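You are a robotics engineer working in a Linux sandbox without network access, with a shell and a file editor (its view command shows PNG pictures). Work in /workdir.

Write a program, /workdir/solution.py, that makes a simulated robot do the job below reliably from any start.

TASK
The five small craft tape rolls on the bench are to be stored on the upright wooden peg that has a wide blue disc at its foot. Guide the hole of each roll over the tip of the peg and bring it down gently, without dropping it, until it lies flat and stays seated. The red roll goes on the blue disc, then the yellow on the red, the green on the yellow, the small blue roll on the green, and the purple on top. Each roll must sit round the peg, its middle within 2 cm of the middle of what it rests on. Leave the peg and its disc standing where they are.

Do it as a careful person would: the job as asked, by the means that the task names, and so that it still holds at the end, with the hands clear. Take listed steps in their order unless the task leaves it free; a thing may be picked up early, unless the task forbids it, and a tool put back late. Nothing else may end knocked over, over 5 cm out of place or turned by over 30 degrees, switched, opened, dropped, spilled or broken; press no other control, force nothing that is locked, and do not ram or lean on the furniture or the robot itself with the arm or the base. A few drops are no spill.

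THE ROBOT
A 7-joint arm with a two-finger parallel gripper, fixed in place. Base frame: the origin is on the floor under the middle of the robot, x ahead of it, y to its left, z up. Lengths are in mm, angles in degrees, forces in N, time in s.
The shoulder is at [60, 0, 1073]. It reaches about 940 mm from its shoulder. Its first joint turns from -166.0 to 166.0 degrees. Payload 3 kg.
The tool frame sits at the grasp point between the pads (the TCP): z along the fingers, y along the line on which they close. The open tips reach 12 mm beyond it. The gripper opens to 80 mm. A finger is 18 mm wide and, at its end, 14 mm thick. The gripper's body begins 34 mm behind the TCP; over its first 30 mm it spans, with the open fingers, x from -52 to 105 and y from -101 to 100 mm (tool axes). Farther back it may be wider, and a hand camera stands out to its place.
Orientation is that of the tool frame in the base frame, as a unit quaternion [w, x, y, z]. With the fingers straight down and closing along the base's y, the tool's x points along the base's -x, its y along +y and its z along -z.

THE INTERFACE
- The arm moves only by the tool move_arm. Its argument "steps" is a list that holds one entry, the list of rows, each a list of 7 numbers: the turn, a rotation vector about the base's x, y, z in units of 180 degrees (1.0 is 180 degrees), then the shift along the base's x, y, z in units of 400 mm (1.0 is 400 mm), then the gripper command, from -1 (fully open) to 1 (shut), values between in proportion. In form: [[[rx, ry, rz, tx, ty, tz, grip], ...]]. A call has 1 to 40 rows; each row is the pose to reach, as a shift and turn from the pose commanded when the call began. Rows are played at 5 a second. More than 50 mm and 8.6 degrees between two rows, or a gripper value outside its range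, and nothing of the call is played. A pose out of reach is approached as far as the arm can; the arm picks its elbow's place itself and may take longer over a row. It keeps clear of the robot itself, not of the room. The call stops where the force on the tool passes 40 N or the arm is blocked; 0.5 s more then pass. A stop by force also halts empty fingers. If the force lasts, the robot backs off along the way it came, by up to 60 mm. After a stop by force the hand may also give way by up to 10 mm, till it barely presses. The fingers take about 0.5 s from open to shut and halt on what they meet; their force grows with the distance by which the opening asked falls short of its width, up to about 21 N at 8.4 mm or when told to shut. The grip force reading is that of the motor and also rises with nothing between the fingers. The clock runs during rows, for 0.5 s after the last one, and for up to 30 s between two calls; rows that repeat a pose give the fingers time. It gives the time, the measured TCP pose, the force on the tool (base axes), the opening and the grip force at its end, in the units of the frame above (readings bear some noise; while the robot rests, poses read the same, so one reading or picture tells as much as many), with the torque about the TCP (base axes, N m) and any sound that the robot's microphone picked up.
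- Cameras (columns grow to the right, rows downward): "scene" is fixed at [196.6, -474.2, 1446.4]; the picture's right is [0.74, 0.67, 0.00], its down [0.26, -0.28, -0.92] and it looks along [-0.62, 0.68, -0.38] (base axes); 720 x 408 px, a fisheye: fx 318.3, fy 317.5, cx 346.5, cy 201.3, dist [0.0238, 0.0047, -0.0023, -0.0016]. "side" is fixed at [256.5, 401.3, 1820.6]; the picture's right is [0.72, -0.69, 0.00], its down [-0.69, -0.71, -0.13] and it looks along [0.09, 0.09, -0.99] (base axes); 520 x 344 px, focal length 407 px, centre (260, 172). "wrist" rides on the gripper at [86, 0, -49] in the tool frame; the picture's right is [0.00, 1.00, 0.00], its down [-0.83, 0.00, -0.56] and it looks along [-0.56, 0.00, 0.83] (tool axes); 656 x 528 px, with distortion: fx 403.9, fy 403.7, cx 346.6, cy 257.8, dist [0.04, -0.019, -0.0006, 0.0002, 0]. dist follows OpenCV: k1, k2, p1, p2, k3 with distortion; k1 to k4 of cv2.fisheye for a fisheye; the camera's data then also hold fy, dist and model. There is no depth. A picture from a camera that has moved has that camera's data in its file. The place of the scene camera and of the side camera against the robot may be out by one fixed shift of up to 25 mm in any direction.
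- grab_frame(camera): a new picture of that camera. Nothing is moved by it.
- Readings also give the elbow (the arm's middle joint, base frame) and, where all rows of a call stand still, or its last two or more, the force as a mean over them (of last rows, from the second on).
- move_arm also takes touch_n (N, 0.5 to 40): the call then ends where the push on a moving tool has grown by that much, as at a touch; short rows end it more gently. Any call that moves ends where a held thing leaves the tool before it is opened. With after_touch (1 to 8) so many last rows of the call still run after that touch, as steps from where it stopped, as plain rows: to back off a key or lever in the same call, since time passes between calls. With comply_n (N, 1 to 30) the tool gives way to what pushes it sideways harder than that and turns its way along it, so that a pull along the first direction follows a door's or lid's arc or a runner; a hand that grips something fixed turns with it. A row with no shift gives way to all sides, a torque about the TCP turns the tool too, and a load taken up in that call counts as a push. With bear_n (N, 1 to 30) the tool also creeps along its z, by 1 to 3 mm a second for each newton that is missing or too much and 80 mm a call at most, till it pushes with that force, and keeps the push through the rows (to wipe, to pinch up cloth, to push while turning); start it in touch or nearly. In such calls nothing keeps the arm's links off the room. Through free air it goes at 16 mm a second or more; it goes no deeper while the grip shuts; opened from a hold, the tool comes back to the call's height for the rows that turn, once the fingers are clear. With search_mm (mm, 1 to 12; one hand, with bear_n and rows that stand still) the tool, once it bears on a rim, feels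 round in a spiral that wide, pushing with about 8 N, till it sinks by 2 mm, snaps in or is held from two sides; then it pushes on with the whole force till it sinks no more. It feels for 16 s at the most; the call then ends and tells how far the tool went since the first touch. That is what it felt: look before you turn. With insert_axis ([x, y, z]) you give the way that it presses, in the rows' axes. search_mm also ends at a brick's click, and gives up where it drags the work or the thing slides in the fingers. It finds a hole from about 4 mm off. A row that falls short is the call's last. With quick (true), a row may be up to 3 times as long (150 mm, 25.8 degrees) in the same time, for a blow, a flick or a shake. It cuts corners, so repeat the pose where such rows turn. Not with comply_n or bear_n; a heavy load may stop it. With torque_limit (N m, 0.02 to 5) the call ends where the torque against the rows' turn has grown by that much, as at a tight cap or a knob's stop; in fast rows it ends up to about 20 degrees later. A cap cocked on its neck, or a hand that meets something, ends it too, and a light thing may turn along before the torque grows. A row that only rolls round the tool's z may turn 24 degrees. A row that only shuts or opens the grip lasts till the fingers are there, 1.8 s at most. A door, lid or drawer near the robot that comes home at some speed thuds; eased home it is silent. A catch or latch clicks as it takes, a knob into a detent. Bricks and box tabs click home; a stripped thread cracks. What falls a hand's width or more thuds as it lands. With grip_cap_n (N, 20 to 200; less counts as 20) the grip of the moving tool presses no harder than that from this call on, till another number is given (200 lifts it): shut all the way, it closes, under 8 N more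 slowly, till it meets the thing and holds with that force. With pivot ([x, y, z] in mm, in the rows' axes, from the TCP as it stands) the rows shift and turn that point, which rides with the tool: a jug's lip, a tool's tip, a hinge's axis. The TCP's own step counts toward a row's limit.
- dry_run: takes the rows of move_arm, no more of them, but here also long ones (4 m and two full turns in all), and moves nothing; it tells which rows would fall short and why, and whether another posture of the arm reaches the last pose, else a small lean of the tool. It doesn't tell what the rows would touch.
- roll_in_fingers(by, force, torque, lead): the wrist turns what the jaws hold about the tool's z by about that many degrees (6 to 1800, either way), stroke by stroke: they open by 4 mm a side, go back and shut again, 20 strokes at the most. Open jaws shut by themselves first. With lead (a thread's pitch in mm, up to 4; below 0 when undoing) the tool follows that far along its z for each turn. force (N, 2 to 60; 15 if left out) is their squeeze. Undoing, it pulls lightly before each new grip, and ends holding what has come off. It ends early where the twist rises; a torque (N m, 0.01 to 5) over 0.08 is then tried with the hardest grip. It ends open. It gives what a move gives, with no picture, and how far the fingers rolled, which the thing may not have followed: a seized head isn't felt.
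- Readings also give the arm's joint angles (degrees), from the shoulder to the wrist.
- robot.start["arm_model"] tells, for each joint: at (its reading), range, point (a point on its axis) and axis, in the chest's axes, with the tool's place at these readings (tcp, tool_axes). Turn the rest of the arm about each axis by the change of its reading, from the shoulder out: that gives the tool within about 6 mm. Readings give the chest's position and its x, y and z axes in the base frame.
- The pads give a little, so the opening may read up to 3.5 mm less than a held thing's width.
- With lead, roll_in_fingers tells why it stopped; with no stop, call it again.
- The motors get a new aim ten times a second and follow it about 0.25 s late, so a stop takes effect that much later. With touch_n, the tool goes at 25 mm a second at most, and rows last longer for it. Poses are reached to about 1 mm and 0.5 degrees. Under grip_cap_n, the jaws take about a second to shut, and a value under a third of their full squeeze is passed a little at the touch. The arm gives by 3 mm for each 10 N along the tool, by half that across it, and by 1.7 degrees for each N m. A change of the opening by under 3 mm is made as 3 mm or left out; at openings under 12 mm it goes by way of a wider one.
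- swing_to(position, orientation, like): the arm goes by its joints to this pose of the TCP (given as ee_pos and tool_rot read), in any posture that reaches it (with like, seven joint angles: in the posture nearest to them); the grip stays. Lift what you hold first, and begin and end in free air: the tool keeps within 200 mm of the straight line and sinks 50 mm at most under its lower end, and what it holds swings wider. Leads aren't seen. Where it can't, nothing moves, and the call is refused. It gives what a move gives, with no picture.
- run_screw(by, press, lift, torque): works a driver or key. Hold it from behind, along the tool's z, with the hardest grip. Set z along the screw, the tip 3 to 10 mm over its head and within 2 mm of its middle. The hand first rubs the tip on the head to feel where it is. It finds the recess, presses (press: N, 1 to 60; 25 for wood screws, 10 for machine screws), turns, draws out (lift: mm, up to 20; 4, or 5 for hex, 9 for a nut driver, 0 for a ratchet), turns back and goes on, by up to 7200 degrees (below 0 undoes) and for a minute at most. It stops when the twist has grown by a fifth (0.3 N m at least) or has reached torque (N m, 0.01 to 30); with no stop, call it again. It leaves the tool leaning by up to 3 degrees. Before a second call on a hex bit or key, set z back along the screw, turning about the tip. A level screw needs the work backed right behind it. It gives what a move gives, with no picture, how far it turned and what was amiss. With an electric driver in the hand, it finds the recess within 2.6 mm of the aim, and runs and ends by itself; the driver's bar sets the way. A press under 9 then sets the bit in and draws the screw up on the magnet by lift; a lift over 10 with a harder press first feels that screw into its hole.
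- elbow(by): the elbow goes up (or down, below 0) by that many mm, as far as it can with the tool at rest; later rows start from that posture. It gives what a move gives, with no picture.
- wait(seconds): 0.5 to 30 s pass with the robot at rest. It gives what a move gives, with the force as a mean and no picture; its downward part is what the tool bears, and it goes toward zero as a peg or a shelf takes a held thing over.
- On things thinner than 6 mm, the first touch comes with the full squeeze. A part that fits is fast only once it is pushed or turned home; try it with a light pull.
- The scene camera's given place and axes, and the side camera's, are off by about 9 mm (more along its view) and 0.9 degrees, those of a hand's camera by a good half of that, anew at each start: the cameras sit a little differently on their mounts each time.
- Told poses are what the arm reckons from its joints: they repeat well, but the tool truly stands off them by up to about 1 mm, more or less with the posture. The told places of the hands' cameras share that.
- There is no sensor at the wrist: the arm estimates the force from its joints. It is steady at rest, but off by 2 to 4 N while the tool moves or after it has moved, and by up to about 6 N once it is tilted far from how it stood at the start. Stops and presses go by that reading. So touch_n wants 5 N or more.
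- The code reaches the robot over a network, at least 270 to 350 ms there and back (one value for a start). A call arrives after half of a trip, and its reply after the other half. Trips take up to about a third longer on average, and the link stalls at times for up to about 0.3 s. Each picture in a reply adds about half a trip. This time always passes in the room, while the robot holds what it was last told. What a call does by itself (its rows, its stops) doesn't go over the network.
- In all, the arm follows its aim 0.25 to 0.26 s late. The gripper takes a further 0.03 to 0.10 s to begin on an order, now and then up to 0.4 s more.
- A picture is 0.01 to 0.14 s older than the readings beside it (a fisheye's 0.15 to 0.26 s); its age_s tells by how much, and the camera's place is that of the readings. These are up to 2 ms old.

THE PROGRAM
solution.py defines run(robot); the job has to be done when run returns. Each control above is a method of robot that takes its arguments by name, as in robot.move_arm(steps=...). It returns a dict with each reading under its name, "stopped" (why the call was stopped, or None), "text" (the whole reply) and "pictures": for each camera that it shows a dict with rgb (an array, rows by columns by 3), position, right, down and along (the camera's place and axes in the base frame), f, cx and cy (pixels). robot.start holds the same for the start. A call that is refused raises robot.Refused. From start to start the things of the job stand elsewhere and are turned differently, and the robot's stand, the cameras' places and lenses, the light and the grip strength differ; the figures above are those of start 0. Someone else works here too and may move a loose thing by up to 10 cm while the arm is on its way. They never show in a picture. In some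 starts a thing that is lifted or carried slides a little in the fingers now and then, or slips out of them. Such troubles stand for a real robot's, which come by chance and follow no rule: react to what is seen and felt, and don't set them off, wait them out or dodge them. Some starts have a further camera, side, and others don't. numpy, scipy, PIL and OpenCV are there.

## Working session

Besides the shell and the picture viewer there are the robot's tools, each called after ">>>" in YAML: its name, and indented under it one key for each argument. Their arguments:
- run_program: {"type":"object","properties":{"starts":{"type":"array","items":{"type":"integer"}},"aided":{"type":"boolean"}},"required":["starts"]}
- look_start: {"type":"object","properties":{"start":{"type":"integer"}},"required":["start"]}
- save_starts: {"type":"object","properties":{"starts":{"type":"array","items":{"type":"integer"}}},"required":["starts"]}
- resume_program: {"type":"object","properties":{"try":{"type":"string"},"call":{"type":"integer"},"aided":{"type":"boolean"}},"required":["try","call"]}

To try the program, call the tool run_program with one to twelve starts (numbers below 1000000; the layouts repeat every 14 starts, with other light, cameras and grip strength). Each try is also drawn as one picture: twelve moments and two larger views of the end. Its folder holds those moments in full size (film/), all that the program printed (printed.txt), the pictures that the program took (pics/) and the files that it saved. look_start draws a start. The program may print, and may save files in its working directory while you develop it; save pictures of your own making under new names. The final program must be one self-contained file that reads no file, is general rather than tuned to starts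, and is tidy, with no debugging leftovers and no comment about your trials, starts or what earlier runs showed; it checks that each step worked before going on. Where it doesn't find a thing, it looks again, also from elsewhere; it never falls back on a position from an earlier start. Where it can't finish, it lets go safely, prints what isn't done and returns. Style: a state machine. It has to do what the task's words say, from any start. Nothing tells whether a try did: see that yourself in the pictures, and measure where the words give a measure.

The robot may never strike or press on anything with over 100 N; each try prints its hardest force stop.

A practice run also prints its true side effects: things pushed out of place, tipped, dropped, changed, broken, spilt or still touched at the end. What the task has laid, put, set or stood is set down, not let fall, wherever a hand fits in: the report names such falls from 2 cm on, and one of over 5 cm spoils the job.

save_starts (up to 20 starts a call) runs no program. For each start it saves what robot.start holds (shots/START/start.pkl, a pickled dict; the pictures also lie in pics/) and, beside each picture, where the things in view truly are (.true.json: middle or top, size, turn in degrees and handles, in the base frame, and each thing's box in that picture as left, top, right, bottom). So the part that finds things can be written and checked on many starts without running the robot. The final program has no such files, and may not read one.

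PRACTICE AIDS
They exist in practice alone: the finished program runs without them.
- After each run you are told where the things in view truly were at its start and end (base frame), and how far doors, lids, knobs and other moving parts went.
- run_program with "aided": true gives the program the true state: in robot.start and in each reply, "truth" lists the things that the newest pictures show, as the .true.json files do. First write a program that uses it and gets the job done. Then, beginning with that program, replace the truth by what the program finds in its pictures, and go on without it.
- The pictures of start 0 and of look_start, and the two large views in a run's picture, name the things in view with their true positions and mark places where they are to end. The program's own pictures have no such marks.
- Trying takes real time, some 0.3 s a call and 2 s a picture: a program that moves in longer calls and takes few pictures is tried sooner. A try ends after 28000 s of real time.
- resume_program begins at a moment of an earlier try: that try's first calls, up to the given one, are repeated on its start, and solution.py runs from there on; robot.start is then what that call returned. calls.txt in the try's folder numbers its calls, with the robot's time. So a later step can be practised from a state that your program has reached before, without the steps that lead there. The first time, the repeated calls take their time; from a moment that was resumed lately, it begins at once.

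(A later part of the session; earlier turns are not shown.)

```bash
cd /workdir && ls && wc -l src/* && cat build.sh && cat src/a_head.py src/b_vision.py
```

```text
aided1.py
bak
base.py
build.sh
clr.py
col.py
far.py
grid.py
hooks
kin.py
lay.py
marg.py
mc.py
mont.py
moved.py
off.py
pics
post.py
rep.py
rp.py
runs
shots
slide.py
solution.py
src
start0
story.sh
summ.sh
t.py
t1.py
v
wr.py
   99 src/a_head.py
  252 src/b_vision.py
  201 src/c_map.py
  292 src/d_arm.py
  156 src/d_plan.py
  400 src/e_job.py
   53 src/z_debug.txt
 1453 total
#!/bin/bash
# build.sh [debug [hookfile]]
cd /workdir; cat src/a_head.py src/b_vision.py src/c_map.py src/d_arm.py src/d_plan.py src/e_job.py > solution.py
[ "$1" = debug ] && cat src/z_debug.txt $2 >> solution.py
python3 -c "import runpy; g=runpy.run_path('solution.py'); print('ok')"
"""Store five tape rolls on the peg: red, yellow, green, blue, purple.

Each roll is taken by its outside with the hand tilted, so that the peg passes
between the palm and the hand camera and the roll is held all the way down.
Everything is found with the hand camera, whose mount is calibrated on the way.
Lengths are in mm, angles in degrees, forces in N.
"""
from dataclasses import dataclass, field, replace
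from functools import lru_cache
from itertools import product

import cv2
import numpy as np
from scipy.ndimage import map_coordinates
from scipy.optimize import least_squares
from scipy.spatial.transform import Rotation

ORDER = ("red", "yellow", "green", "blue", "purple")

# The things. Heights are counted from the bench.
ROLL_RADIUS, HOLE_RADIUS, ROLL_HEIGHT = 21.7, 14.8, 15.0
PEG_RADIUS, PEG_HEIGHT, PEG_DOME = 9.1, 135.0, 6.0
DISC_RADIUS, DISC_TOP, DISC_ROUNDING = 53.5, 34.5, 10.5
FOOT_RADIUS, FOOT_TOP = 58.0, 14.0

# The hand and its use.
GRASP_TILT = 50.0             # as far as the hand can lean with its tips on the bench
THREAD_TILTS = (43.0, 56.0)   # tilts at which the peg passes between palm and camera
BENCH_TILTS = (-12.0, 51.0)   # tilts at which the tips are the hand's lowest part
TIP_GAP = 1.5                 # the tips stay this far above a roll's underside
WIDE, READY, SQUEEZE = 80.0, 54.0, 30.0   # openings; SQUEEZE can't close on the peg
TRAVEL_HEIGHT = PEG_HEIGHT + 45.0
LIGHT_TOUCH, FIRM_TOUCH = 6.0, 9.0

# The arm: shoulder to elbow, elbow to the wrist's hinge, and from there on to the TCP.
UPPER_ARM, FOREARM, ARM_LENGTH = 326.6, 392.8, 714.0
UPPER_ARM_BEND, FOREARM_BEND = 14.6, 12.1   # of their joints' axes against these lines
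WRIST_OFFSET, WRIST_LENGTH = 88.0, 207.0
ELBOW_PLAY = 9.0                            # how far the elbow may stand off its plan

# Hue from, hue to, saturation from, saturation to, in a white-balanced picture.
COLOURS = {
    "red": (-18, 13, 0.55, 1.0),
    "yellow": (42, 66, 0.66, 1.0),
    "green": (90, 158, 0.38, 1.0),
    "blue": (200, 243, 0.42, 1.0),
    "purple": (250, 312, 0.35, 1.0),
    "peg": (17, 40, 0.30, 0.78),
    "wood": (20, 50, 0.16, 0.72),
}
BENCH_RGB = np.array([1.0, 0.835, 0.59])

UP = np.array([0.0, 0.0, 1.0])


def unit(vector):
    return vector / np.linalg.norm(vector, axis=-1, keepdims=True)


def cross(a, b):
    """The cross product of two single vectors, much quicker than numpy's."""
    return np.array([a[1] * b[2] - a[2] * b[1], a[2] * b[0] - a[0] * b[2],
                     a[0] * b[1] - a[1] * b[0]])


def turned(vector, towards, angle):
    """A unit vector, turned towards another that is square to it."""
    return np.cos(np.radians(angle)) * vector + np.sin(np.radians(angle)) * towards


def level(heading):
    """The level unit vector with this heading."""
    return turned(*np.eye(3)[:2], heading)


def heading_of(vector):
    return float(np.degrees(np.arctan2(vector[1], vector[0])))


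def wrap(angle):
    return (angle + 180.0) % 360.0 - 180.0


def at_height(point, z):
    return np.array([point[0], point[1], z])


def apart(a, b):
    """The distance between two points as seen from above."""
    return float(np.hypot(a[0] - b[0], a[1] - b[1]))


def spokes(axis, count=48):
    """Unit vectors all round an axis."""
    first = unit(cross(axis, [0.36, 0.48, 0.8]))
    angles = np.linspace(0, 2 * np.pi, count, endpoint=False)[:, None]
    return np.cos(angles) * first + np.sin(angles) * cross(axis, first)


# ---------------------------------------------------------------- pictures

class View:
    """One picture of the hand camera. `mount` corrects its told place and axes."""

    def __init__(self, picture, mount, gain):
        self.told_eye = np.array(picture["position"], float)
        told = np.array([picture["right"], picture["down"], picture["along"]], float)
        self.told_axes = Rotation.from_matrix(told.T).as_matrix()
        self.lens = np.array([[picture["f"], 0, picture["cx"]],
                              [0, picture.get("fy", picture["f"]), picture["cy"]],
                              [0, 0, 1]], float)
        self.dist = np.array(picture.get("dist", np.zeros(5)), float)
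        self.rgb = (picture["rgb"] * gain).astype(np.float32)
        self.hsv = to_hsv(self.rgb)
        self.remount(mount)

    def remount(self, mount):
        self.eye = self.told_eye + self.told_axes @ mount[:3]
        self.axes = self.told_axes @ Rotation.from_rotvec(mount[3:], degrees=True).as_matrix()

    def local(self, points):
        return (points - self.eye) @ self.axes

    def world(self, local):
        return self.eye + local @ self.axes.T

    def project(self, points):
        local = self.local(np.atleast_2d(points))
        x, y = np.clip(local[:, :2] / np.maximum(local[:, 2:], 1.0), -1.3, 1.3).T
        k1, k2, p1, p2, k3 = self.dist
        r2 = x * x + y * y
        radial = 1 + r2 * (k1 + r2 * (k2 + r2 * k3))
        bent = np.c_[x * radial + 2 * p1 * x * y + p2 * (r2 + 2 * x * x),
                     y * radial + 2 * p2 * x * y + p1 * (r2 + 2 * y * y)]
        return bent * self.lens.diagonal()[:2] + self.lens[:2, 2]

    def rays(self, pixels):
        flat = cv2.undistortPoints(np.reshape(pixels, (-1, 1, 2)).astype(float),
                                   self.lens, self.dist)[:, 0]
        return unit(np.c_[flat, np.ones(len(flat))]) @ self.axes.T

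    def shows(self, points):
        """Which points lie within the picture's frame."""
        pixels = self.project(points)
        rows, columns = self.hsv.shape[:2]
        return np.all((pixels > 2) & (pixels < [columns - 3, rows - 3]), axis=1)

    def sample(self, image, points):
        return map_coordinates(image, self.project(points).T[::-1], output=float,
                               order=1, mode="nearest")

    def mask(self, colour):
        low, high, palest, deepest = COLOURS[colour]
        hue, saturation, value = cv2.split(self.hsv)
        mask = (((hue - low) % 360 <= high - low) & (saturation >= palest)
                & (saturation <= deepest) & (saturation * value > 0.025))
        return cv2.medianBlur(mask.astype(np.uint8), 3)

    def sharp_mask(self, colour):
        """The mask with its rim put halfway between the colours on either side."""
        mask = self.mask(colour)
        inside = cv2.erode(mask, np.ones((3, 3), np.uint8))
        outside = 1 - cv2.dilate(mask, np.ones((5, 5), np.uint8))
        rim = (inside + outside) == 0
        unlike = []
        for side in (inside, outside):
            weight = cv2.GaussianBlur(side.astype(np.float32), (0, 0), 1.5)
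            total = cv2.GaussianBlur(self.rgb * side[..., None], (0, 0), 1.5)
            rim &= weight > 1e-3
            unlike.append(np.linalg.norm(self.rgb - total / (weight[..., None] + 1e-9), axis=2))
        return np.where(rim, unlike[0] < unlike[1], mask).astype(np.uint8)


def to_hsv(rgb):
    smooth = cv2.GaussianBlur(rgb.astype(np.float32) / 255, (0, 0), 0.7)
    return cv2.cvtColor(smooth, cv2.COLOR_RGB2HSV)


def white_balance(rgb):
    """Channel gains that give the bench, the light wood in a picture, its proper tint."""
    hue, saturation, value = cv2.split(to_hsv(rgb))
    wood = (np.abs(hue - 39) < 16) & (saturation > 0.22) & (saturation < 0.6)
    if wood.mean() < 0.1:
        return np.ones(3)
    gain = BENCH_RGB / np.median(rgb[wood & (value >= np.median(value[wood]))], axis=0)
    return np.clip(gain / gain[1], 0.85, 1.18)


def edge_distance(mask):
    """Pixels to the mask's edge: positive outside, negative inside."""
    outside = cv2.distanceTransform(1 - mask, cv2.DIST_L2, 5)
    inside = cv2.distanceTransform(mask, cv2.DIST_L2, 5)
    signed = np.where(mask > 0, 0.5 - inside, outside - 0.5)
    return cv2.GaussianBlur(np.clip(signed, -500, 500), (0, 0), 0.7)


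def patches(view, mask, least_area):
    """Each patch of a mask and each hole in one: its ray, its half angle's tangent, is a hole."""
    contours, tree = cv2.findContours(mask, cv2.RETR_CCOMP, cv2.CHAIN_APPROX_NONE)
    for index, contour in enumerate(contours):
        hull = cv2.convexHull(contour)
        if cv2.contourArea(hull) < least_area:
            continue
        rays = view.rays(hull)
        middle = unit(rays.mean(axis=0))
        across = spokes(middle, 4)[:2]
        flat = rays @ across.T / (rays @ middle)[:, None]
        shift, size = cv2.minEnclosingCircle((flat * 1000).astype(np.float32))
        yield unit(middle + np.array(shift) / 1000 @ across), size / 1000, tree[0, index, 3] >= 0


@dataclass
class Fit:
    """A round thing as found in a picture; score is the share of its outline that was there."""
    centre: np.ndarray
    axis: np.ndarray
    score: float = 1.0

    @property
    def lean(self):
        return float(np.degrees(np.arccos(min(1.0, abs(self.axis[2])))))


def roll_outline(centre, axis, eye):
    """The edges of a roll's coloured part: its silhouette and the near rim of its hole."""
    around = spokes(axis)
    half = axis * np.copysign(ROLL_HEIGHT / 2, axis @ (eye - centre))
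    wall_seen = (around @ (eye - centre) > ROLL_RADIUS)[:, None]
    return centre + np.r_[ROLL_RADIUS * around + np.where(wall_seen, -half, half),
                          HOLE_RADIUS * around + half]


def disc_outline(centre, axis, eye):
    around = spokes(axis, 72)
    core = centre + (DISC_RADIUS - DISC_ROUNDING) * around
    return core + DISC_ROUNDING * unit(np.cross(np.cross(axis, around), eye - core))


def tip_outline(centre, axis, eye):
    """The far half of the peg's head, and the two sides of its shaft just below."""
    head = [level(heading_of(centre - eye) + turn) for turn in range(-90, 91, 6)]
    sides = [head[end] - depth * axis for end in (0, -1) for depth in np.linspace(0.3, 2.5, 8)]
    return centre + PEG_RADIUS * np.array(head + sides)


def fit_outline(view, edges, outline, centre, axis=UP, may_lean=False):
    """Move a thing till its outline lies on the edges of its colour."""
    across = spokes(axis, 4)[:2]

    def placed(x):
        return centre + x[:3], unit(axis + x[4:] @ across / ROLL_RADIUS) if may_lean else axis

    def misfit(x):
        points = outline(*placed(x), view.eye)
        gaps = np.where(view.shows(points), view.sample(edges, points) - x[3], 1.0)
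        return np.r_[gaps, np.full(8, x[3]), 0.3 * x[4:]]

    x = np.zeros(6 if may_lean else 4)
    for scale in (3.0, 0.8):
        x = least_squares(misfit, x, loss="cauchy", f_scale=scale, max_nfev=25, ftol=1e-3).x
    centre, axis = placed(x)
    points = outline(centre, axis, view.eye)
    slack = 0.6 + 0.25 * view.lens[0, 0] / np.linalg.norm(centre - view.eye)
    gaps = np.abs(view.sample(edges, points) - np.clip(x[3], -1, 1))
    score = np.mean(view.shows(points) & (gaps < slack))
    return Fit(centre, axis * np.copysign(1.0, axis[2]), float(score))


def fit_roll(view, edges, centre, thorough):
    """The best pose for a roll about here: lying flat, unless a leaning one fits clearly better."""
    flat = fit_outline(view, edges, roll_outline, centre)
    if not thorough or flat.score > 0.9:
        return flat
    leaning = max((fit_outline(view, edges, roll_outline, centre,
                               unit(level(heading) + rise * UP), may_lean=True)
                   for rise, turn in ((1.2, 360), (0.0, 180)) for heading in range(0, turn, 45)),
                  key=lambda fit: fit.score)
    return leaning if leaning.score > flat.score + 0.12 else flat


def find_roll(view, colour, plausible, thorough=False):
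    """The roll of this colour, at a place that is `plausible`, or None."""
    mask = view.sharp_mask(colour)
    edges = edge_distance(mask)
    fits = []
    for ray, size, is_hole in patches(view, mask, 80):
        if is_hole:
            seed = view.eye + ray * HOLE_RADIUS / size - UP * ROLL_HEIGHT / 2
        else:
            seed = view.eye + ray * (ROLL_RADIUS / size + ROLL_HEIGHT / 2)
        if plausible(seed, 80):
            fits.append(fit_roll(view, edges, seed, thorough and not is_hole))
    fits = [fit for fit in fits if fit.score > 0.62 and plausible(fit.centre, 0)]
    return max(fits, key=lambda fit: fit.score, default=None)


def find_disc(view, plausible, expected):
    """The wide blue disc, which unlike a blue dish has something else in its middle, or None."""
    mask = view.sharp_mask("blue")
    edges = edge_distance(mask)
    seeds = [view.eye + ray * DISC_RADIUS / size
             for ray, size, is_hole in patches(view, mask, 1200) if not is_hole]
    fits = []
    for seed in seeds + expected:
        if not plausible(seed, 120) or not view.shows(seed)[0]:
            continue
        fit = fit_outline(view, edges, disc_outline, seed)
        top = fit.centre + DISC_ROUNDING * UP
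        face = view.sample(mask, top + 0.75 * DISC_RADIUS * spokes(UP)).mean()
        middle = view.sample(mask, top + 0.5 * PEG_RADIUS * spokes(UP)).mean()
        if fit.score > 0.55 and face > 0.35 and middle < 0.5 and plausible(fit.centre, 0):
            fits.append(fit)
    return max(fits, key=lambda fit: fit.score, default=None)


def find_tip(view, expected):
    """The peg's tip in a picture that shows it against the disc, or None."""
    edges = edge_distance(view.sharp_mask("peg"))
    fit = max((fit_outline(view, edges, tip_outline, seed)
               for seed in [expected, *(expected + 4 * spokes(UP, 4))]), key=lambda fit: fit.score)
    ray = fit.centre - view.eye
    tip = view.eye + ray * (expected[2] - view.eye[2]) / ray[2]
    if fit.score > 0.6 and abs(fit.centre[2] - expected[2]) < 20 and apart(tip, expected) < 8:
        return tip
    return None


def find_held(view, colour, expected, tool_axes):
    """The roll between the fingers, which may have slid or swivelled there, or None."""
    edges = edge_distance(view.sharp_mask(colour))
    fits = [fit_outline(view, edges, roll_outline, expected.centre, expected.axis, True)]
    for swivel in (0, 25, -25, 55, -55, 90):
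        if max(fit.score for fit in fits) > 0.8:
            break
        axis = Rotation.from_rotvec(swivel * tool_axes[:, 1], degrees=True).apply(expected.axis)
        fits += [fit_outline(view, edges, roll_outline, expected.centre + 6 * slide, axis, True)
                 for slide in spokes(tool_axes[:, 1], 4)]
    best = max(fits, key=lambda fit: fit.score)
    return best if best.score > 0.45 else None


def is_on_peg(view, foot, place):
    """Whether a slanting picture shows the right roll at this place of the pile."""
    middle = foot + UP * (DISC_TOP + (place + 0.5) * ROLL_HEIGHT)
    facing = heading_of(view.eye - foot)
    band = middle + ROLL_RADIUS * np.array([level(facing + turn) for turn in range(-45, 46, 9)])
    mask = view.mask(ORDER[place])
    return bool(view.shows(band).all()) and any(
        view.sample(mask, band + rise * UP).mean() > 0.7 for rise in (-3, 0, 3))
```

```bash
cd /workdir && cat src/c_map.py src/d_arm.py
```

```text
# ---------------------------------------------------------------- what is known of the bench

@dataclass
class Track:
    """The sightings of one thing while it lay at one place on the bench."""
    place: np.ndarray
    height: float
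    sightings: list = field(default_factory=list)


class Space:
    """The space just over the bench, in cells. A cell counts as taken till it is seen through."""

    CELL, COUNT = np.array([4.0, 4.0, 12.0]), np.array([240, 240, 10])

    def __init__(self, middle):
        self.corner = middle - at_height(self.CELL * self.COUNT / 2, -3)
        self.taken = np.ones(self.COUNT, np.uint8)
        self.gaps = None

    def carve(self, view, unknown):
        """Free the cells that lie, in this picture, clear of the mask of unknown things."""
        cells = np.argwhere(self.taken)
        points = self.corner + cells * self.CELL
        pixel_size = view.local(points)[:, 2] / view.lens[0, 0]
        clear = view.shows(points) & (view.sample(edge_distance(unknown), points) * pixel_size > 2)
        self.taken[tuple(cells[clear].T)] = 0
        self.gaps = self.CELL[0] * np.dstack([edge_distance(self.taken[..., layer:].max(axis=2))
                                              for layer in range(self.COUNT[2])])

    def room(self, points):
        """How far sideways each point is from what is taken at its height or above it."""
        x, y, layer = ((points - self.corner) / self.CELL).T
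        gaps = map_coordinates(self.gaps, [x, y, np.floor(layer)], order=1, mode="nearest")
        return np.where(layer < self.COUNT[2], gaps, 1000.0)


class Bench:
    """The bench's height, the things on it, the free space over it and the camera's mount."""

    def __init__(self, robot, shoulder):
        self.robot = robot
        self.shoulder = shoulder
        self.mount = np.zeros(6)
        self.gain = None
        self.calibrated = False
        self.z = None
        self.foot = None        # the peg's axis, at the bench
        self.rolls = {}         # colour: Fit, of the loose rolls
        self.tracks = []
        self.open_tracks = {}
        self.touches = []
        self.piled = 0          # how many rolls are on the peg
        self.space = None

    def picture(self):
        picture = self.robot.grab_frame(camera="wrist")["pictures"]["wrist"]
        if self.foot is None:
            self.gain = white_balance(picture["rgb"])
        return View(picture, self.mount, self.gain)

    def note_disc(self, view):
        height = DISC_TOP - DISC_ROUNDING

        def plausible(centre, slack):
            if self.z is None:
                return abs(centre[2] - self.shoulder[2] + 200) < 250 + slack
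            return abs(centre[2] - self.z - height) < 35 + slack

        fit = find_disc(view, plausible, [] if self.foot is None else [self.foot + height * UP])
        if fit is None:
            return False
        if self.z is None:
            self.z = fit.centre[2] - height
        self.foot = self.put_on_bench("disc", view, fit, height) - height * UP
        return True

    def note_roll(self, view, colour, thorough=False):
        def plausible(centre, slack):
            return (-25 - slack < centre[2] - self.z < 75 + slack
                    and 20 - slack < apart(centre, self.foot) < 700 + slack
                    and apart(centre, self.shoulder) < 980 + slack)

        fit = find_roll(view, colour, plausible, thorough)
        if fit is None:
            return False
        depth_doubt = 0.03 * np.linalg.norm(fit.centre - view.eye) + (3 if self.calibrated else 20)
        if fit.lean < 12 and fit.centre[2] - self.z - ROLL_HEIGHT / 2 < depth_doubt:
            fit = Fit(self.put_on_bench(colour, view, fit, ROLL_HEIGHT / 2), UP, fit.score)
        if self.calibrated or colour not in self.rolls or fit.score > 0.85:
            self.rolls[colour] = fit
        return True

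    def forget_roll(self, colour):
        self.rolls.pop(colour, None)
        self.open_tracks.pop(colour, None)

    def put_on_bench(self, name, view, fit, height):
        """Where a thing that lies on the bench is. A clear sighting also serves to calibrate."""
        local = view.local(fit.centre)

        def place():
            ray = view.axes @ local
            return view.eye + ray * (self.z + height - view.eye[2]) / ray[2]

        if fit.score > 0.85:
            track = self.open_tracks.get(name)
            if track is None or apart(track.place, place()) > (4 if self.calibrated else 40):
                track = self.open_tracks[name] = Track(place()[:2], height)
                self.tracks.append(track)
            track.sightings.append((view.told_eye, view.told_axes, local))
            self.calibrate()
            view.remount(self.mount)
        return place()

    def note_touch(self, z):
        self.touches.append(z)
        self.calibrate()

    def calibrate(self):
        """Fit the camera's mount, the bench's height and the places to all that was seen and felt."""
        rows = [(index, track.height, *sighting) for index, track in enumerate(self.tracks)
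                for sighting in track.sightings]
        if not rows:
            return
        which, heights, eyes, axes, locals_ = map(np.array, zip(*rows))
        ranges = np.linalg.norm(locals_, axis=1)
        rays = unit(np.einsum("nij,nj->ni", axes, locals_))

        def misfit(x):
            mounted = x[:3] + Rotation.from_rotvec(x[3:6], degrees=True).apply(locals_)
            gaps = (eyes + np.einsum("nij,nj->ni", axes, mounted)
                    - np.c_[x[7:].reshape(-1, 2)[which], x[6] + heights])
            along = np.sum(gaps * rays, axis=1)
            across = (gaps - along[:, None] * rays) / (0.5 + ranges[:, None] / 700)
            return np.r_[across.ravel(), along / (0.8 + 12 * (ranges / 450) ** 3),
                         x[:3] / 8, x[3:6] / 0.7, (np.array(self.touches) - x[6]) / 0.4]

        start = np.r_[self.mount, self.z, np.ravel([track.place for track in self.tracks])]
        x = least_squares(misfit, start, loss="soft_l1", f_scale=1.5, max_nfev=50).x
        self.mount, self.z = x[:6], x[6]
        for track, place in zip(self.tracks, x[7:].reshape(-1, 2)):
            track.place = place

    def middle(self):
        """The middle of the things of the job."""
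        places = np.array([self.foot] + [fit.centre for fit in self.rolls.values()])
        return at_height((places.min(axis=0) + places.max(axis=0)) / 2, self.z)

    def posts(self, without=None):
        """The known things as upright cylinders: x, y, radius and top."""
        stand = ((FOOT_RADIUS, FOOT_TOP), (DISC_RADIUS, DISC_TOP), (PEG_RADIUS, PEG_HEIGHT),
                 (ROLL_RADIUS + 3, DISC_TOP + self.piled * ROLL_HEIGHT))
        posts = [(*self.foot[:2], radius, self.z + top) for radius, top in stand]
        posts += [(*fit.centre[:2], ROLL_RADIUS + 1, fit.centre[2] + half_height(fit.lean))
                  for colour, fit in self.rolls.items() if colour != without]
        return np.array(posts)

    def note_bare(self, view):
        """Note the space through which this picture shows bare wood or known things."""
        if self.space is None:
            self.space = Space(self.middle())
        view.remount(self.mount)
        unknown = 1 - view.mask("wood")
        for x, y, radius, top in self.posts():
            rim = [x, y, 0] + (radius + 5) * spokes(UP, 24)
            pixels = view.project(np.r_[rim + self.z * UP, rim + top * UP])
            cv2.fillConvexPoly(unknown, cv2.convexHull(pixels.astype(np.int32)), 0)
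        self.space.carve(view, cv2.morphologyEx(unknown, cv2.MORPH_OPEN, np.ones((7, 7), np.uint8)))

    def room(self, points, posts):
        return np.minimum(room_from_posts(points, posts), self.space.room(points))

    def free_spots(self, near):
        """Roomy spots, best first, that are surely bench: between things seen on it or by the peg."""
        places = [at_height(track.place, self.z) for track in self.tracks]
        between = [a + share * (b - a) for a in places for b in places for share in (0.2, 0.5)]
        beside = list(self.foot + 2.3 * FOOT_RADIUS * spokes(UP, 24))
        spots = np.unique(np.round(between + beside), axis=0)
        room = self.room(spots, self.posts())
        costs = [0.05 * apart(spot, near) + max(0, abs(apart(spot, self.shoulder) - 660) - 60)
                 for spot in spots] - np.minimum(room, 75)
        return [at_height(spots[index], self.z) for index in np.argsort(costs)
                if room[index] > ROLL_RADIUS + 15]


def half_height(lean):
    """How far a roll that leans so much reaches above and below its middle."""
    lean = np.radians(abs(lean))
    return ROLL_HEIGHT / 2 * abs(np.cos(lean)) + ROLL_RADIUS * np.sin(lean)


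def room_from_posts(points, posts):
    """Each point's distance to the nearest post, negative within one."""
    beside = np.linalg.norm(points[:, None, :2] - posts[:, :2], axis=2) - posts[:, 2]
    above = points[:, 2:] - posts[:, 3]
    room = (np.hypot(np.maximum(beside, 0), np.maximum(above, 0))
            + np.minimum(np.maximum(beside, above), 0))
    return room.min(axis=1, initial=1000.0)


# ---------------------------------------------------------------- the arm

@dataclass(frozen=True)
class Pose:
    """The fingers lean by `tilt` from straight down towards `heading`, the camera on top.

    The heading is not wrapped: it also tells how far the wrist is wound up.
    A planned pose also tells how far the elbow is to `swivel` to the left of its
    highest place, and the fingers' `opening`.
    """
    tcp: np.ndarray
    heading: float
    tilt: float
    swivel: float = 0.0
    opening: float = READY

    @property
    def axes(self):
        ahead = level(self.heading)
        return np.c_[turned(ahead, UP, self.tilt), level(self.heading - 90),
                     turned(-UP, ahead, self.tilt)]

    def at(self, z):
        return replace(self, tcp=at_height(self.tcp, z))

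    def shifted(self, shift):
        return replace(self, tcp=self.tcp + shift)

    def blend(self, other, share):
        return Pose(self.tcp + share * (other.tcp - self.tcp),
                    self.heading + share * (other.heading - self.heading),
                    self.tilt + share * (other.tilt - self.tilt))


def tip_depth(tilt):
    """How far the fingertips reach below the TCP."""
    return 12.9 * np.cos(np.radians(tilt)) + 9.6 * abs(np.sin(np.radians(tilt)))


def tube(start, end, radius):
    """Points all over a cylinder."""
    around = radius * spokes(unit(end - start), 24)
    rings = np.linspace(start, end, int(np.linalg.norm(end - start) / 14) + 2)[:, None] + around
    caps = [cap + share * around[::skip] for cap in (start, end)
            for share, skip in ((0.7, 1), (0.4, 2), (0.15, 6))]
    return np.vstack([*rings, *caps])


def box(xs, ys, zs, spacing):
    """Points all over a box."""
    lines = [np.linspace(low, high, int((high - low) / spacing) + 2) for low, high in (xs, ys, zs)]
    grid = np.stack(np.meshgrid(*lines, indexing="ij"), axis=-1)
    skin = np.ones(grid.shape[:3], bool)
    skin[1:-1, 1:-1, 1:-1] = False
    return grid[skin]


@lru_cache(maxsize=None)
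def hand_surface(opening):
    """Points all over the hand, in the tool frame."""
    pad = opening / 2
    finger = np.r_[box((-10, 10), (pad, pad + 15), (-6, 13), 5),
                   box((-11, 11), (pad, pad + 21), (-18, -6), 6),
                   box((-11, 11), (pad, pad + 27), (-34, -18), 7)]
    return np.r_[finger, finger * [1, -1, 1],
                 box((-21, 21), (-103, 103), (-100, -34), 9),    # body
                 box((-53, -21), (-30, 30), (-100, -43), 9),     # its boss
                 box((21, 74), (-6, 6), (-100, -70), 10),        # camera bracket
                 box((76, 115), (-15, 15), (-85, -48), 10),      # camera
                 box((-12, 12), (40, 98), (-124, -100), 10),     # plug
                 box((-30, 30), (-89, -30), (-142, -100), 10),   # guiding grip
                 tube(-100 * UP, -290 * UP, 45)]


CAMERA_PLACE = np.array([86.0, 0.0, -49.0])
CAMERA_DOWN_TILT = 34.0     # at this tilt the camera looks straight down


@dataclass
class Posture:
    """How the arm stands for a pose."""
    joints: np.ndarray
    span: float             # from the shoulder to the wrist
    elbow: np.ndarray
    forearm: np.ndarray     # its direction
    wrist: np.ndarray
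    hinge: np.ndarray       # the wrist's axis


def twists(axes):
    """The angle, about each inner one of a chain of square axes, between its neighbours."""
    return np.degrees([np.arctan2(axis @ cross(before, after), before @ after)
                       for before, axis, after in zip(axes, axes[1:], axes[2:])])


class ArmModel:
    """The arm's geometry: what it can reach, in which posture, and what room that takes."""

    def __init__(self, start):
        model, chest = start["arm_model"], np.array(start["chest axes"])
        self.shoulder = start["chest position"] + model["point"][0] @ chest
        self.joint_ranges = np.array(model["range"], float)
        axes = np.array([[1, 0, 0], *model["axis"], model["tool_axes"][1]]) @ chest
        self.joint_offsets = model["at"] - twists(axes)
        self.chest_axis = axes[0]

    def bearing(self, point):
        return heading_of(point - self.shoulder)

    def swing(self, pose):
        """The heading against the arm's direction; at -180 the camera faces the robot's side."""
        return pose.heading - self.bearing(pose.tcp)

    def stretch(self, pose):
        """The least distance from the shoulder to the wrist that this pose allows."""
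        fingers = pose.axes[:, 2]
        back = pose.tcp - WRIST_LENGTH * fingers - self.shoulder
        return np.hypot(back @ fingers, np.linalg.norm(cross(back, fingers)) - WRIST_OFFSET)

    def drawn_in(self, pose, limit=ARM_LENGTH):
        """The pose, brought as much nearer to the robot as it takes to reach it."""
        inward = -2 * level(self.bearing(pose.tcp))
        while self.stretch(pose) > limit and apart(pose.tcp, self.shoulder) > 380:
            pose = pose.shifted(inward)
        return pose

    def posture(self, pose):
        _, across, fingers = pose.axes.T
        back = pose.tcp - WRIST_LENGTH * fingers
        forearm = unit(back - self.shoulder)
        for _ in range(7):
            hinge = unit(cross(forearm, fingers))
            wrist = back + WRIST_OFFSET * cross(hinge, fingers)
            span = np.linalg.norm(wrist - self.shoulder)
            outward = (wrist - self.shoulder) / span
            left = unit(cross(UP, outward))
            upward = turned(cross(outward, left), left, pose.swivel)
            slope = np.degrees(np.arccos(min(
                1.0, (FOREARM ** 2 + span ** 2 - UPPER_ARM ** 2) / (2 * FOREARM * span))))
            forearm = unit(0.3 * forearm + turned(outward, upward, -slope - FOREARM_BEND))
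        elbow = wrist - FOREARM * turned(outward, upward, -slope)
        elbow_axis, to_elbow = cross(upward, outward), unit(elbow - self.shoulder)
        upper_arm = turned(to_elbow, cross(to_elbow, elbow_axis), UPPER_ARM_BEND)
        shoulder_axis = unit(cross(UP, upper_arm))
        shoulder_axis *= np.copysign(1.0, shoulder_axis @ left)
        joints = self.joint_offsets + twists([self.chest_axis, UP, shoulder_axis, upper_arm,
                                              elbow_axis, forearm, hinge, fingers, across])
        wound = np.r_[np.zeros(6), -180 - self.swing(pose)]
        return Posture(wound + wrap(joints - wound), span, elbow, forearm, wrist, hinge)

    def is_easy(self, posture):
        """Whether no joint is near its end and neither arm nor wrist is all straight."""
        low, high = self.joint_ranges.T
        return (posture.span <= ARM_LENGTH + 2 and posture.joints[5] > 14
                and np.all((posture.joints > low + 8) & (posture.joints < high - 8)))

    def wrist_surface(self, pose):
        """Points all over wrist and forearm, with some play for the elbow."""
        parts = []
        for play in (-ELBOW_PLAY, ELBOW_PLAY):
            posture = self.posture(replace(pose, swivel=pose.swivel + play))
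            wrist, hinge = posture.wrist, posture.hinge
            parts += [tube(wrist - 52 * hinge, wrist + 124 * hinge, 46),
                      tube(wrist, pose.tcp - WRIST_LENGTH * pose.axes[:, 2], 47),
                      tube(wrist + 85 * hinge, wrist + 30 * hinge - 200 * posture.forearm, 45)]
        return np.vstack(parts)


class Arm(ArmModel):
    """Moves along poses and keeps the latest readings."""

    ROWS_PER_SECOND, ROWS_PER_CALL = 5, 22

    def __init__(self, robot):
        super().__init__(robot.start)
        self.robot = robot
        self.opening = WIDE
        self.read(robot.start)
        self.adopt_reading(self.bearing(self.tcp) - 135)

    def read(self, reply):
        self.tcp = np.array(reply["ee_pos"], float)
        self.axes = Rotation.from_quat(np.roll(reply["tool_rot"], -1)).as_matrix()
        self.width = reply["gripper_width"]
        self.elbow = np.array(reply["elbow"], float)
        self.stopped = reply["stopped"]

    def adopt_reading(self, heading_near):
        """Take the measured pose for the commanded one."""
        heading = heading_near + wrap(heading_of(self.axes[:, 1]) + 90 - heading_near)
        tilt = np.degrees(np.arctan2(self.axes[2, 0], -self.axes[2, 2]))
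        self.pose, self.aimed_axes = Pose(self.tcp, heading, tilt), self.axes

    @property
    def holds(self):
        return self.opening == SQUEEZE and self.width > SQUEEZE + 4

    @property
    def swivel(self):
        return min(range(-90, 91, 3), key=lambda swivel: np.linalg.norm(
            self.posture(replace(self.pose, swivel=swivel)).elbow - self.elbow))

    def row(self, pose):
        turn = Rotation.from_matrix(pose.axes @ self.aimed_axes.T).as_rotvec() / np.pi
        return np.r_[turn, (pose.tcp - self.pose.tcp) / 400, 1 - 2 * self.opening / WIDE].tolist()

    def play(self, poses, touch=None):
        """Play one row for each pose. True if the last pose was reached without a stop."""
        options = {} if touch is None else {"touch_n": touch}
        for first in range(0, len(poses), self.ROWS_PER_CALL):
            part = poses[first:first + self.ROWS_PER_CALL]
            self.read(self.robot.move_arm(steps=[[self.row(pose) for pose in part]], **options))
            self.pose, self.aimed_axes = part[-1], part[-1].axes
            off = np.linalg.norm(self.tcp - self.pose.tcp)
            askew = np.degrees(Rotation.from_matrix(self.axes @ self.aimed_axes.T).magnitude())
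            if self.stopped or (touch is None and (off > 1.6 or askew > 1.0)):
                self.adopt_reading(part[len(part) // 2].heading)
            if self.stopped or off > 4 or askew > 3:
                return False
        return True

    def follow(self, path, speed=160.0):
        """Go through the poses, easing in and out."""
        path = [self.pose] + path
        step = speed / self.ROWS_PER_SECOND
        marks = np.cumsum([0] + [
            1e-6 + max(np.linalg.norm(b.tcp - a.tcp) / step,
                       np.hypot(b.heading - a.heading, b.tilt - a.tilt) / 7)
            for a, b in zip(path, path[1:])])
        paces = np.r_[0.3, 0.7, np.ones(max(0, int(marks[-1]) - 1)), 0.7, 0.3]
        poses = []
        for place in np.interp(np.cumsum(paces) / paces.sum() * marks[-1], marks, range(len(path))):
            leg = min(int(place), len(path) - 2)
            poses.append(path[leg].blend(path[leg + 1], place - leg))
        return self.play(poses)

    def travel(self, goal, safe_z):
        """Go to the goal through free air, by a low detour if the robot is in its own way."""
        arrived = self.glide(goal, safe_z)
        for inward in (0, 120):
            if arrived or self.stopped:
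                break
            detour = (goal.tcp - self.tcp) / 2 - inward * level(self.bearing(self.tcp))
            arrived = (self.glide(self.drawn_in(self.pose.shifted(detour).at(safe_z)), safe_z)
                       and self.glide(goal, safe_z))
        return arrived

    def glide(self, goal, safe_z):
        """Rise to the safe height, then go to the goal without ever overreaching."""
        start = self.drawn_in(self.pose.at(max(self.pose.tcp[2], safe_z)))
        limit = max(ARM_LENGTH - 50, self.stretch(start), self.stretch(goal))
        between = [self.drawn_in(start.blend(goal, share), limit)
                   for share in np.linspace(0.1, 0.9, 9)]
        return self.follow([start, *between, goal])

    def creep(self, goal, touch):
        """Go slowly to the goal or till something is touched. True if nothing was."""
        count = int(np.linalg.norm(goal.tcp - self.pose.tcp) / 4.5) + 2
        return self.play([self.pose.blend(goal, (k + 1) / count) for k in range(count)], touch)

    def lower(self, z, touch):
        return self.creep(self.pose.at(z), touch)

    def feel_down(self, z, early):
        """Sink till the touch that is due at this height. True unless it came over `early` too soon."""
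        for touch in (LIGHT_TOUCH, FIRM_TOUCH):
            self.lower(z - 9, touch)
            if self.tcp[2] < z + early:
                return True
            self.follow([self.pose.shifted(3 * UP)])
        return False

    def set_swivel(self, swivel):
        """Bring the elbow round, in short steps so that the hand stays where it is."""
        now = self.swivel
        if abs(swivel - now) < ELBOW_PLAY - 1:
            return
        orientation = np.roll(Rotation.from_matrix(self.pose.axes).as_quat(), 1)
        for step in np.linspace(now, swivel, int(abs(swivel - now) / 25) + 2)[1:]:
            like = self.posture(replace(self.pose, swivel=step)).joints
            try:
                self.read(self.robot.swing_to(position=self.pose.tcp.tolist(),
                                              orientation=orientation.tolist(), like=like.tolist()))
            except self.robot.Refused:
                break
        self.adopt_reading(self.pose.heading)

    def set_opening(self, opening):
        self.opening = opening
        self.play([self.pose] * 4)
```

```bash
cd /workdir && cat src/d_plan.py; cat off.py marg.py
```

```text
# ---------------------------------------------------------------- choosing poses

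@dataclass
class Hold:
    """How a roll sits in the fingers, in the tool frame."""
    centre: np.ndarray
    axis: np.ndarray

    @property
    def level_tilt(self):
        """The hand's tilt at which the roll lies level."""
        return (np.degrees(np.arctan2(self.axis[0], -self.axis[2])) + 70) % 180 - 70

    @property
    def thread_tilt(self):
        nearly_level = np.clip(GRASP_TILT, self.level_tilt - 3, self.level_tilt + 3)
        return float(np.clip(nearly_level, *THREAD_TILTS))

    def fits_peg(self):
        """Whether, held so, it goes down the peg level, clear of the palm and ahead of the tips."""
        tilt = self.thread_tilt
        axes = Pose(np.zeros(3), 0.0, tilt).axes
        roll, palm_edge = axes @ self.centre, axes @ [19, 0, -34]
        return (abs(self.level_tilt - tilt) < 10 and abs(self.axis[1]) < 0.2
                and roll[0] - palm_edge[0] > PEG_RADIUS + 3
                and roll[2] - ROLL_HEIGHT / 2 < 5 - tip_depth(tilt))

    def pose_for(self, centre, heading, tilt):
        """The hand's pose that brings the roll's middle to this place."""
        pose = Pose(centre, heading, tilt)
        return pose.shifted(-pose.axes @ self.centre)


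class Planner:
    """Chooses poses that are within reach and clear of everything but the roll in question."""

    DOUBT = 200.0   # the cost of a pose like one that failed, or in space not seen to be free

    def __init__(self, arm, bench, failed):
        self.arm, self.bench, self.failed = arm, bench, failed
        self.posts = bench.posts(without=ORDER[bench.piled])

    def headings(self, point):
        return self.arm.bearing(point) + np.arange(-330, 11, 5)

    def merit(self, pose, floor):
        """How good a pose is to sink into, over this floor; -inf if blocked or out of reach."""
        arm, bench = self.arm, self.bench
        over = pose.at(bench.z + TRAVEL_HEIGHT)
        stretch = max(arm.stretch(pose), arm.stretch(over) - 25)
        if stretch > ARM_LENGTH or not arm.is_easy(arm.posture(pose)):
            return -np.inf
        wrist = arm.wrist_surface(pose)
        wrist_room = wrist[:, 2].min() - bench.z
        points = np.r_[wrist, pose.tcp + hand_surface(pose.opening) @ pose.axes.T]
        points = points[points[:, 2] < bench.z + PEG_HEIGHT + 25]
        halfway = points + (arm.drawn_in(over).tcp - pose.tcp) / 2
        room = room_from_posts(np.r_[points, halfway], self.posts[self.posts[:, 3] > floor + 4]).min()
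        if room < 2.5 or wrist_room < 10:
            return -np.inf
        unknown = bench.space.room(points)
        doubts = int(unknown.min() < 1)
        doubts += sum(apart(pose.tcp, other.tcp) < 20 and abs(pose.tilt - other.tilt) < 10
                      and abs(pose.heading - other.heading) < 22 for other in self.failed)
        sideways = abs(wrap(arm.swing(pose)))
        return (min(room, 10) + 0.3 * min(room, 25) + 0.1 * min(wrist_room, 60)
                + 0.5 * np.clip(unknown.min(), -20, 20) - 80 * np.mean(unknown < 1) ** 0.5
                - 0.12 * max(0, 55 - sideways) - 0.02 * max(0, sideways - 70)
                - 0.08 * max(0, stretch - 660) - 0.008 * abs(pose.heading - arm.pose.heading)
                - 0.02 * abs(pose.swivel) - self.DOUBT * doubts)

    def best(self, poses, floor, doubts, way=(0,)):
        """The pose that is best all along a way of shifts, with so many doubts at most, or None."""
        for swivels in ((0,), (30, -30, 55, -55)):
            choice = [(np.inf, replace(pose, swivel=swivel)) for swivel in swivels for pose in poses]
            for shift in way:
                rated = [(min(merit, self.merit(pose.shifted(shift), floor)), pose)
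                         for merit, pose in choice]
                choice = [entry for entry in rated if entry[0] > -self.DOUBT * (doubts + 0.8)]
            if choice:
                return max(choice, key=lambda entry: entry[0])[1]
        return None

    def setting(self, hold, centre, tilt, floor, doubts=2):
        """The best pose that brings the held roll to this place, or None."""
        return self.best([hold.pose_for(centre, heading, tilt)
                          for heading in self.headings(centre)], floor, doubts)

    def floor_under(self, roll):
        lowest = roll.centre[2] - half_height(roll.lean)
        if apart(roll.centre, self.bench.foot) < DISC_RADIUS:
            return max(lowest, self.bench.z + DISC_TOP)
        return lowest if lowest > self.bench.z + 7 else self.bench.z

    def grasps(self, roll, tilts):
        floor = self.floor_under(roll)
        return [Pose(roll.centre - 0.1 * tilt * level(heading), heading, tilt)
                .at(max(roll.centre[2] + 2, floor + tip_depth(tilt) + TIP_GAP))
                for tilt in tilts for heading in self.headings(roll.centre)]

    def grasp_groups(self, roll):
        """Groups of grasps, first those that serve for threading, then those to lay it anew."""
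        if roll.lean < 15:
            for tilt in (GRASP_TILT, 43, 30, 20, 10, 0):
                yield self.grasps(roll, [tilt])
            return
        poses = self.grasps(roll, range(-10, 51, 10))
        holds = [Hold(np.zeros(3), roll.axis @ pose.axes) for pose in poses]
        for skew, lean_left in ((5, 10), (5, 32), (15, 42), (28, 55)):
            yield [pose for pose, hold in zip(poses, holds)
                   if abs(hold.axis[1]) < np.sin(np.radians(skew))
                   and abs(hold.level_tilt - np.clip(hold.level_tilt, *BENCH_TILTS)) < lean_left]

    def straight_grasp(self, roll):
        """The best grasp of the first choice that leaves no doubt, or None."""
        return self.best(next(self.grasp_groups(roll)), self.floor_under(roll), 0)

    def any_grasp(self, roll, doubts):
        """The best pose in which to take the roll at all, or None."""
        poses = (self.best(group, self.floor_under(roll), doubts)
                 for group in self.grasp_groups(roll))
        return next((pose for pose in poses if pose is not None), None)

    def hooks(self, roll):
        """Poses with one fingertip in the roll's hole: in its middle, or as near as reach allows."""
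        for side, tilt, heading in product((90, -90), (57, 45, 35, 25, 15),
                                           self.headings(roll.centre)):
            tcp = roll.centre - 2 * level(heading) + (WIDE / 2 + 7.5) * level(heading + side)
            pose = Pose(tcp + tip_depth(tilt) * UP, heading, tilt, opening=WIDE)
            if self.arm.stretch(pose) < ARM_LENGTH + 8:
                yield self.arm.drawn_in(pose, ARM_LENGTH - 2)

    def pulls(self, roll):
        """Free ways to slide the roll: first to where it can be grasped, then just nearer."""
        def is_free(pull):
            way = roll.centre + np.linspace(0, pull, 6)[2:]
            return self.bench.room(way, self.posts).min() > ROLL_RADIUS + 5

        homeward = heading_of(self.bench.middle() - roll.centre)
        for length, turn in product((50, 90, 130), sorted(range(-120, 121, 30), key=abs)):
            pull = length * level(homeward + turn)
            if is_free(pull) and self.any_grasp(Fit(roll.centre + pull, UP), 0):
                yield pull
        nearer = (-35 * level(self.arm.bearing(roll.centre) + turn) for turn in (0, 30, -30))
        yield from filter(is_free, nearer)

    def hook(self, roll, doubts):
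        """The best pose in which to hook the roll and the pull that goes with it, or two Nones."""
        if roll.lean < 15 and self.floor_under(roll) == self.bench.z:
            hooks = list(self.hooks(roll))
            for pull in self.pulls(roll):
                pose = self.best(hooks, self.bench.z, doubts, np.linspace(0, pull, 6))
                if pose is not None:
                    return pose, pull
        return None, None

import pickle,json,glob,sys
exec(''.join(open('/workdir/src/'+f).read() for f in ('a_head.py','b_vision.py','c_map.py','d_arm.py','d_plan.py','e_job.py')))
from mont import mont
def load(run):
    L=pickle.load(open(f'/workdir/runs/{run}/log.pkl','rb'))
    fs=sorted(glob.glob(f'/workdir/runs/{run}/pics/*_wrist.png'),key=lambda f:int(f.split('/')[-1].split('_')[0]))[1:]
    assert len(fs)==len(L),(len(fs),len(L))
    for l,f in zip(L,fs): l['file']=f
    return {l['n']:l for l in L}
def view(l):
    p=json.load(open(l['file'][:-3]+'json'));p['rgb']=cv2.imread(l['file'])[:,:,::-1]
    return View(p,l['mount'],l['gain'] if l['gain'] is not None else np.ones(3))
def show(run,ns,out='v/a.png',cols=4,w=440):
    L=load(run);ims=[]
    for n in ns:
        im=cv2.imread(L[n]['file']);cv2.putText(im,'%d %s'%(n,L[n]['state']),(5,25),0,0.9,(0,255,255),2);ims.append(im)
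    mont(ims,out,min(cols,len(ims)),w,int(w*528/656))
import glob,re,sys,collections,numpy as np
O=("red","yellow","green","blue","purple");S=collections.defaultdict(list)
for d in sorted(glob.glob('runs/*/dbg.txt')):
    if d[5:8]<sys.argv[1]: continue
    st=None
    for l in open(d):
        m=re.match(r'([A-Z_]+) (\d)',l)
        if m: st,k=m[1],int(m[2])
        m=re.match(r' +#(\d+) pic',l)
        if m: n=m[1]
        m=re.match(r' +find_(roll|held) (\w+) .*score ([\d.]+)',l)
        if m and m[2]==O[k] and st in('HOVER','APPROACH','SIGHT','ALIGN'): S[m[1],m[2]].append((float(m[3]),d[5:-8],n,st[:3]))
for k,v in sorted(S.items()): v.sort();print(k,len(v),'med',np.median([x[0] for x in v]),' '.join('%.2f@%s#%s%s'%x for x in v[:4]))
```

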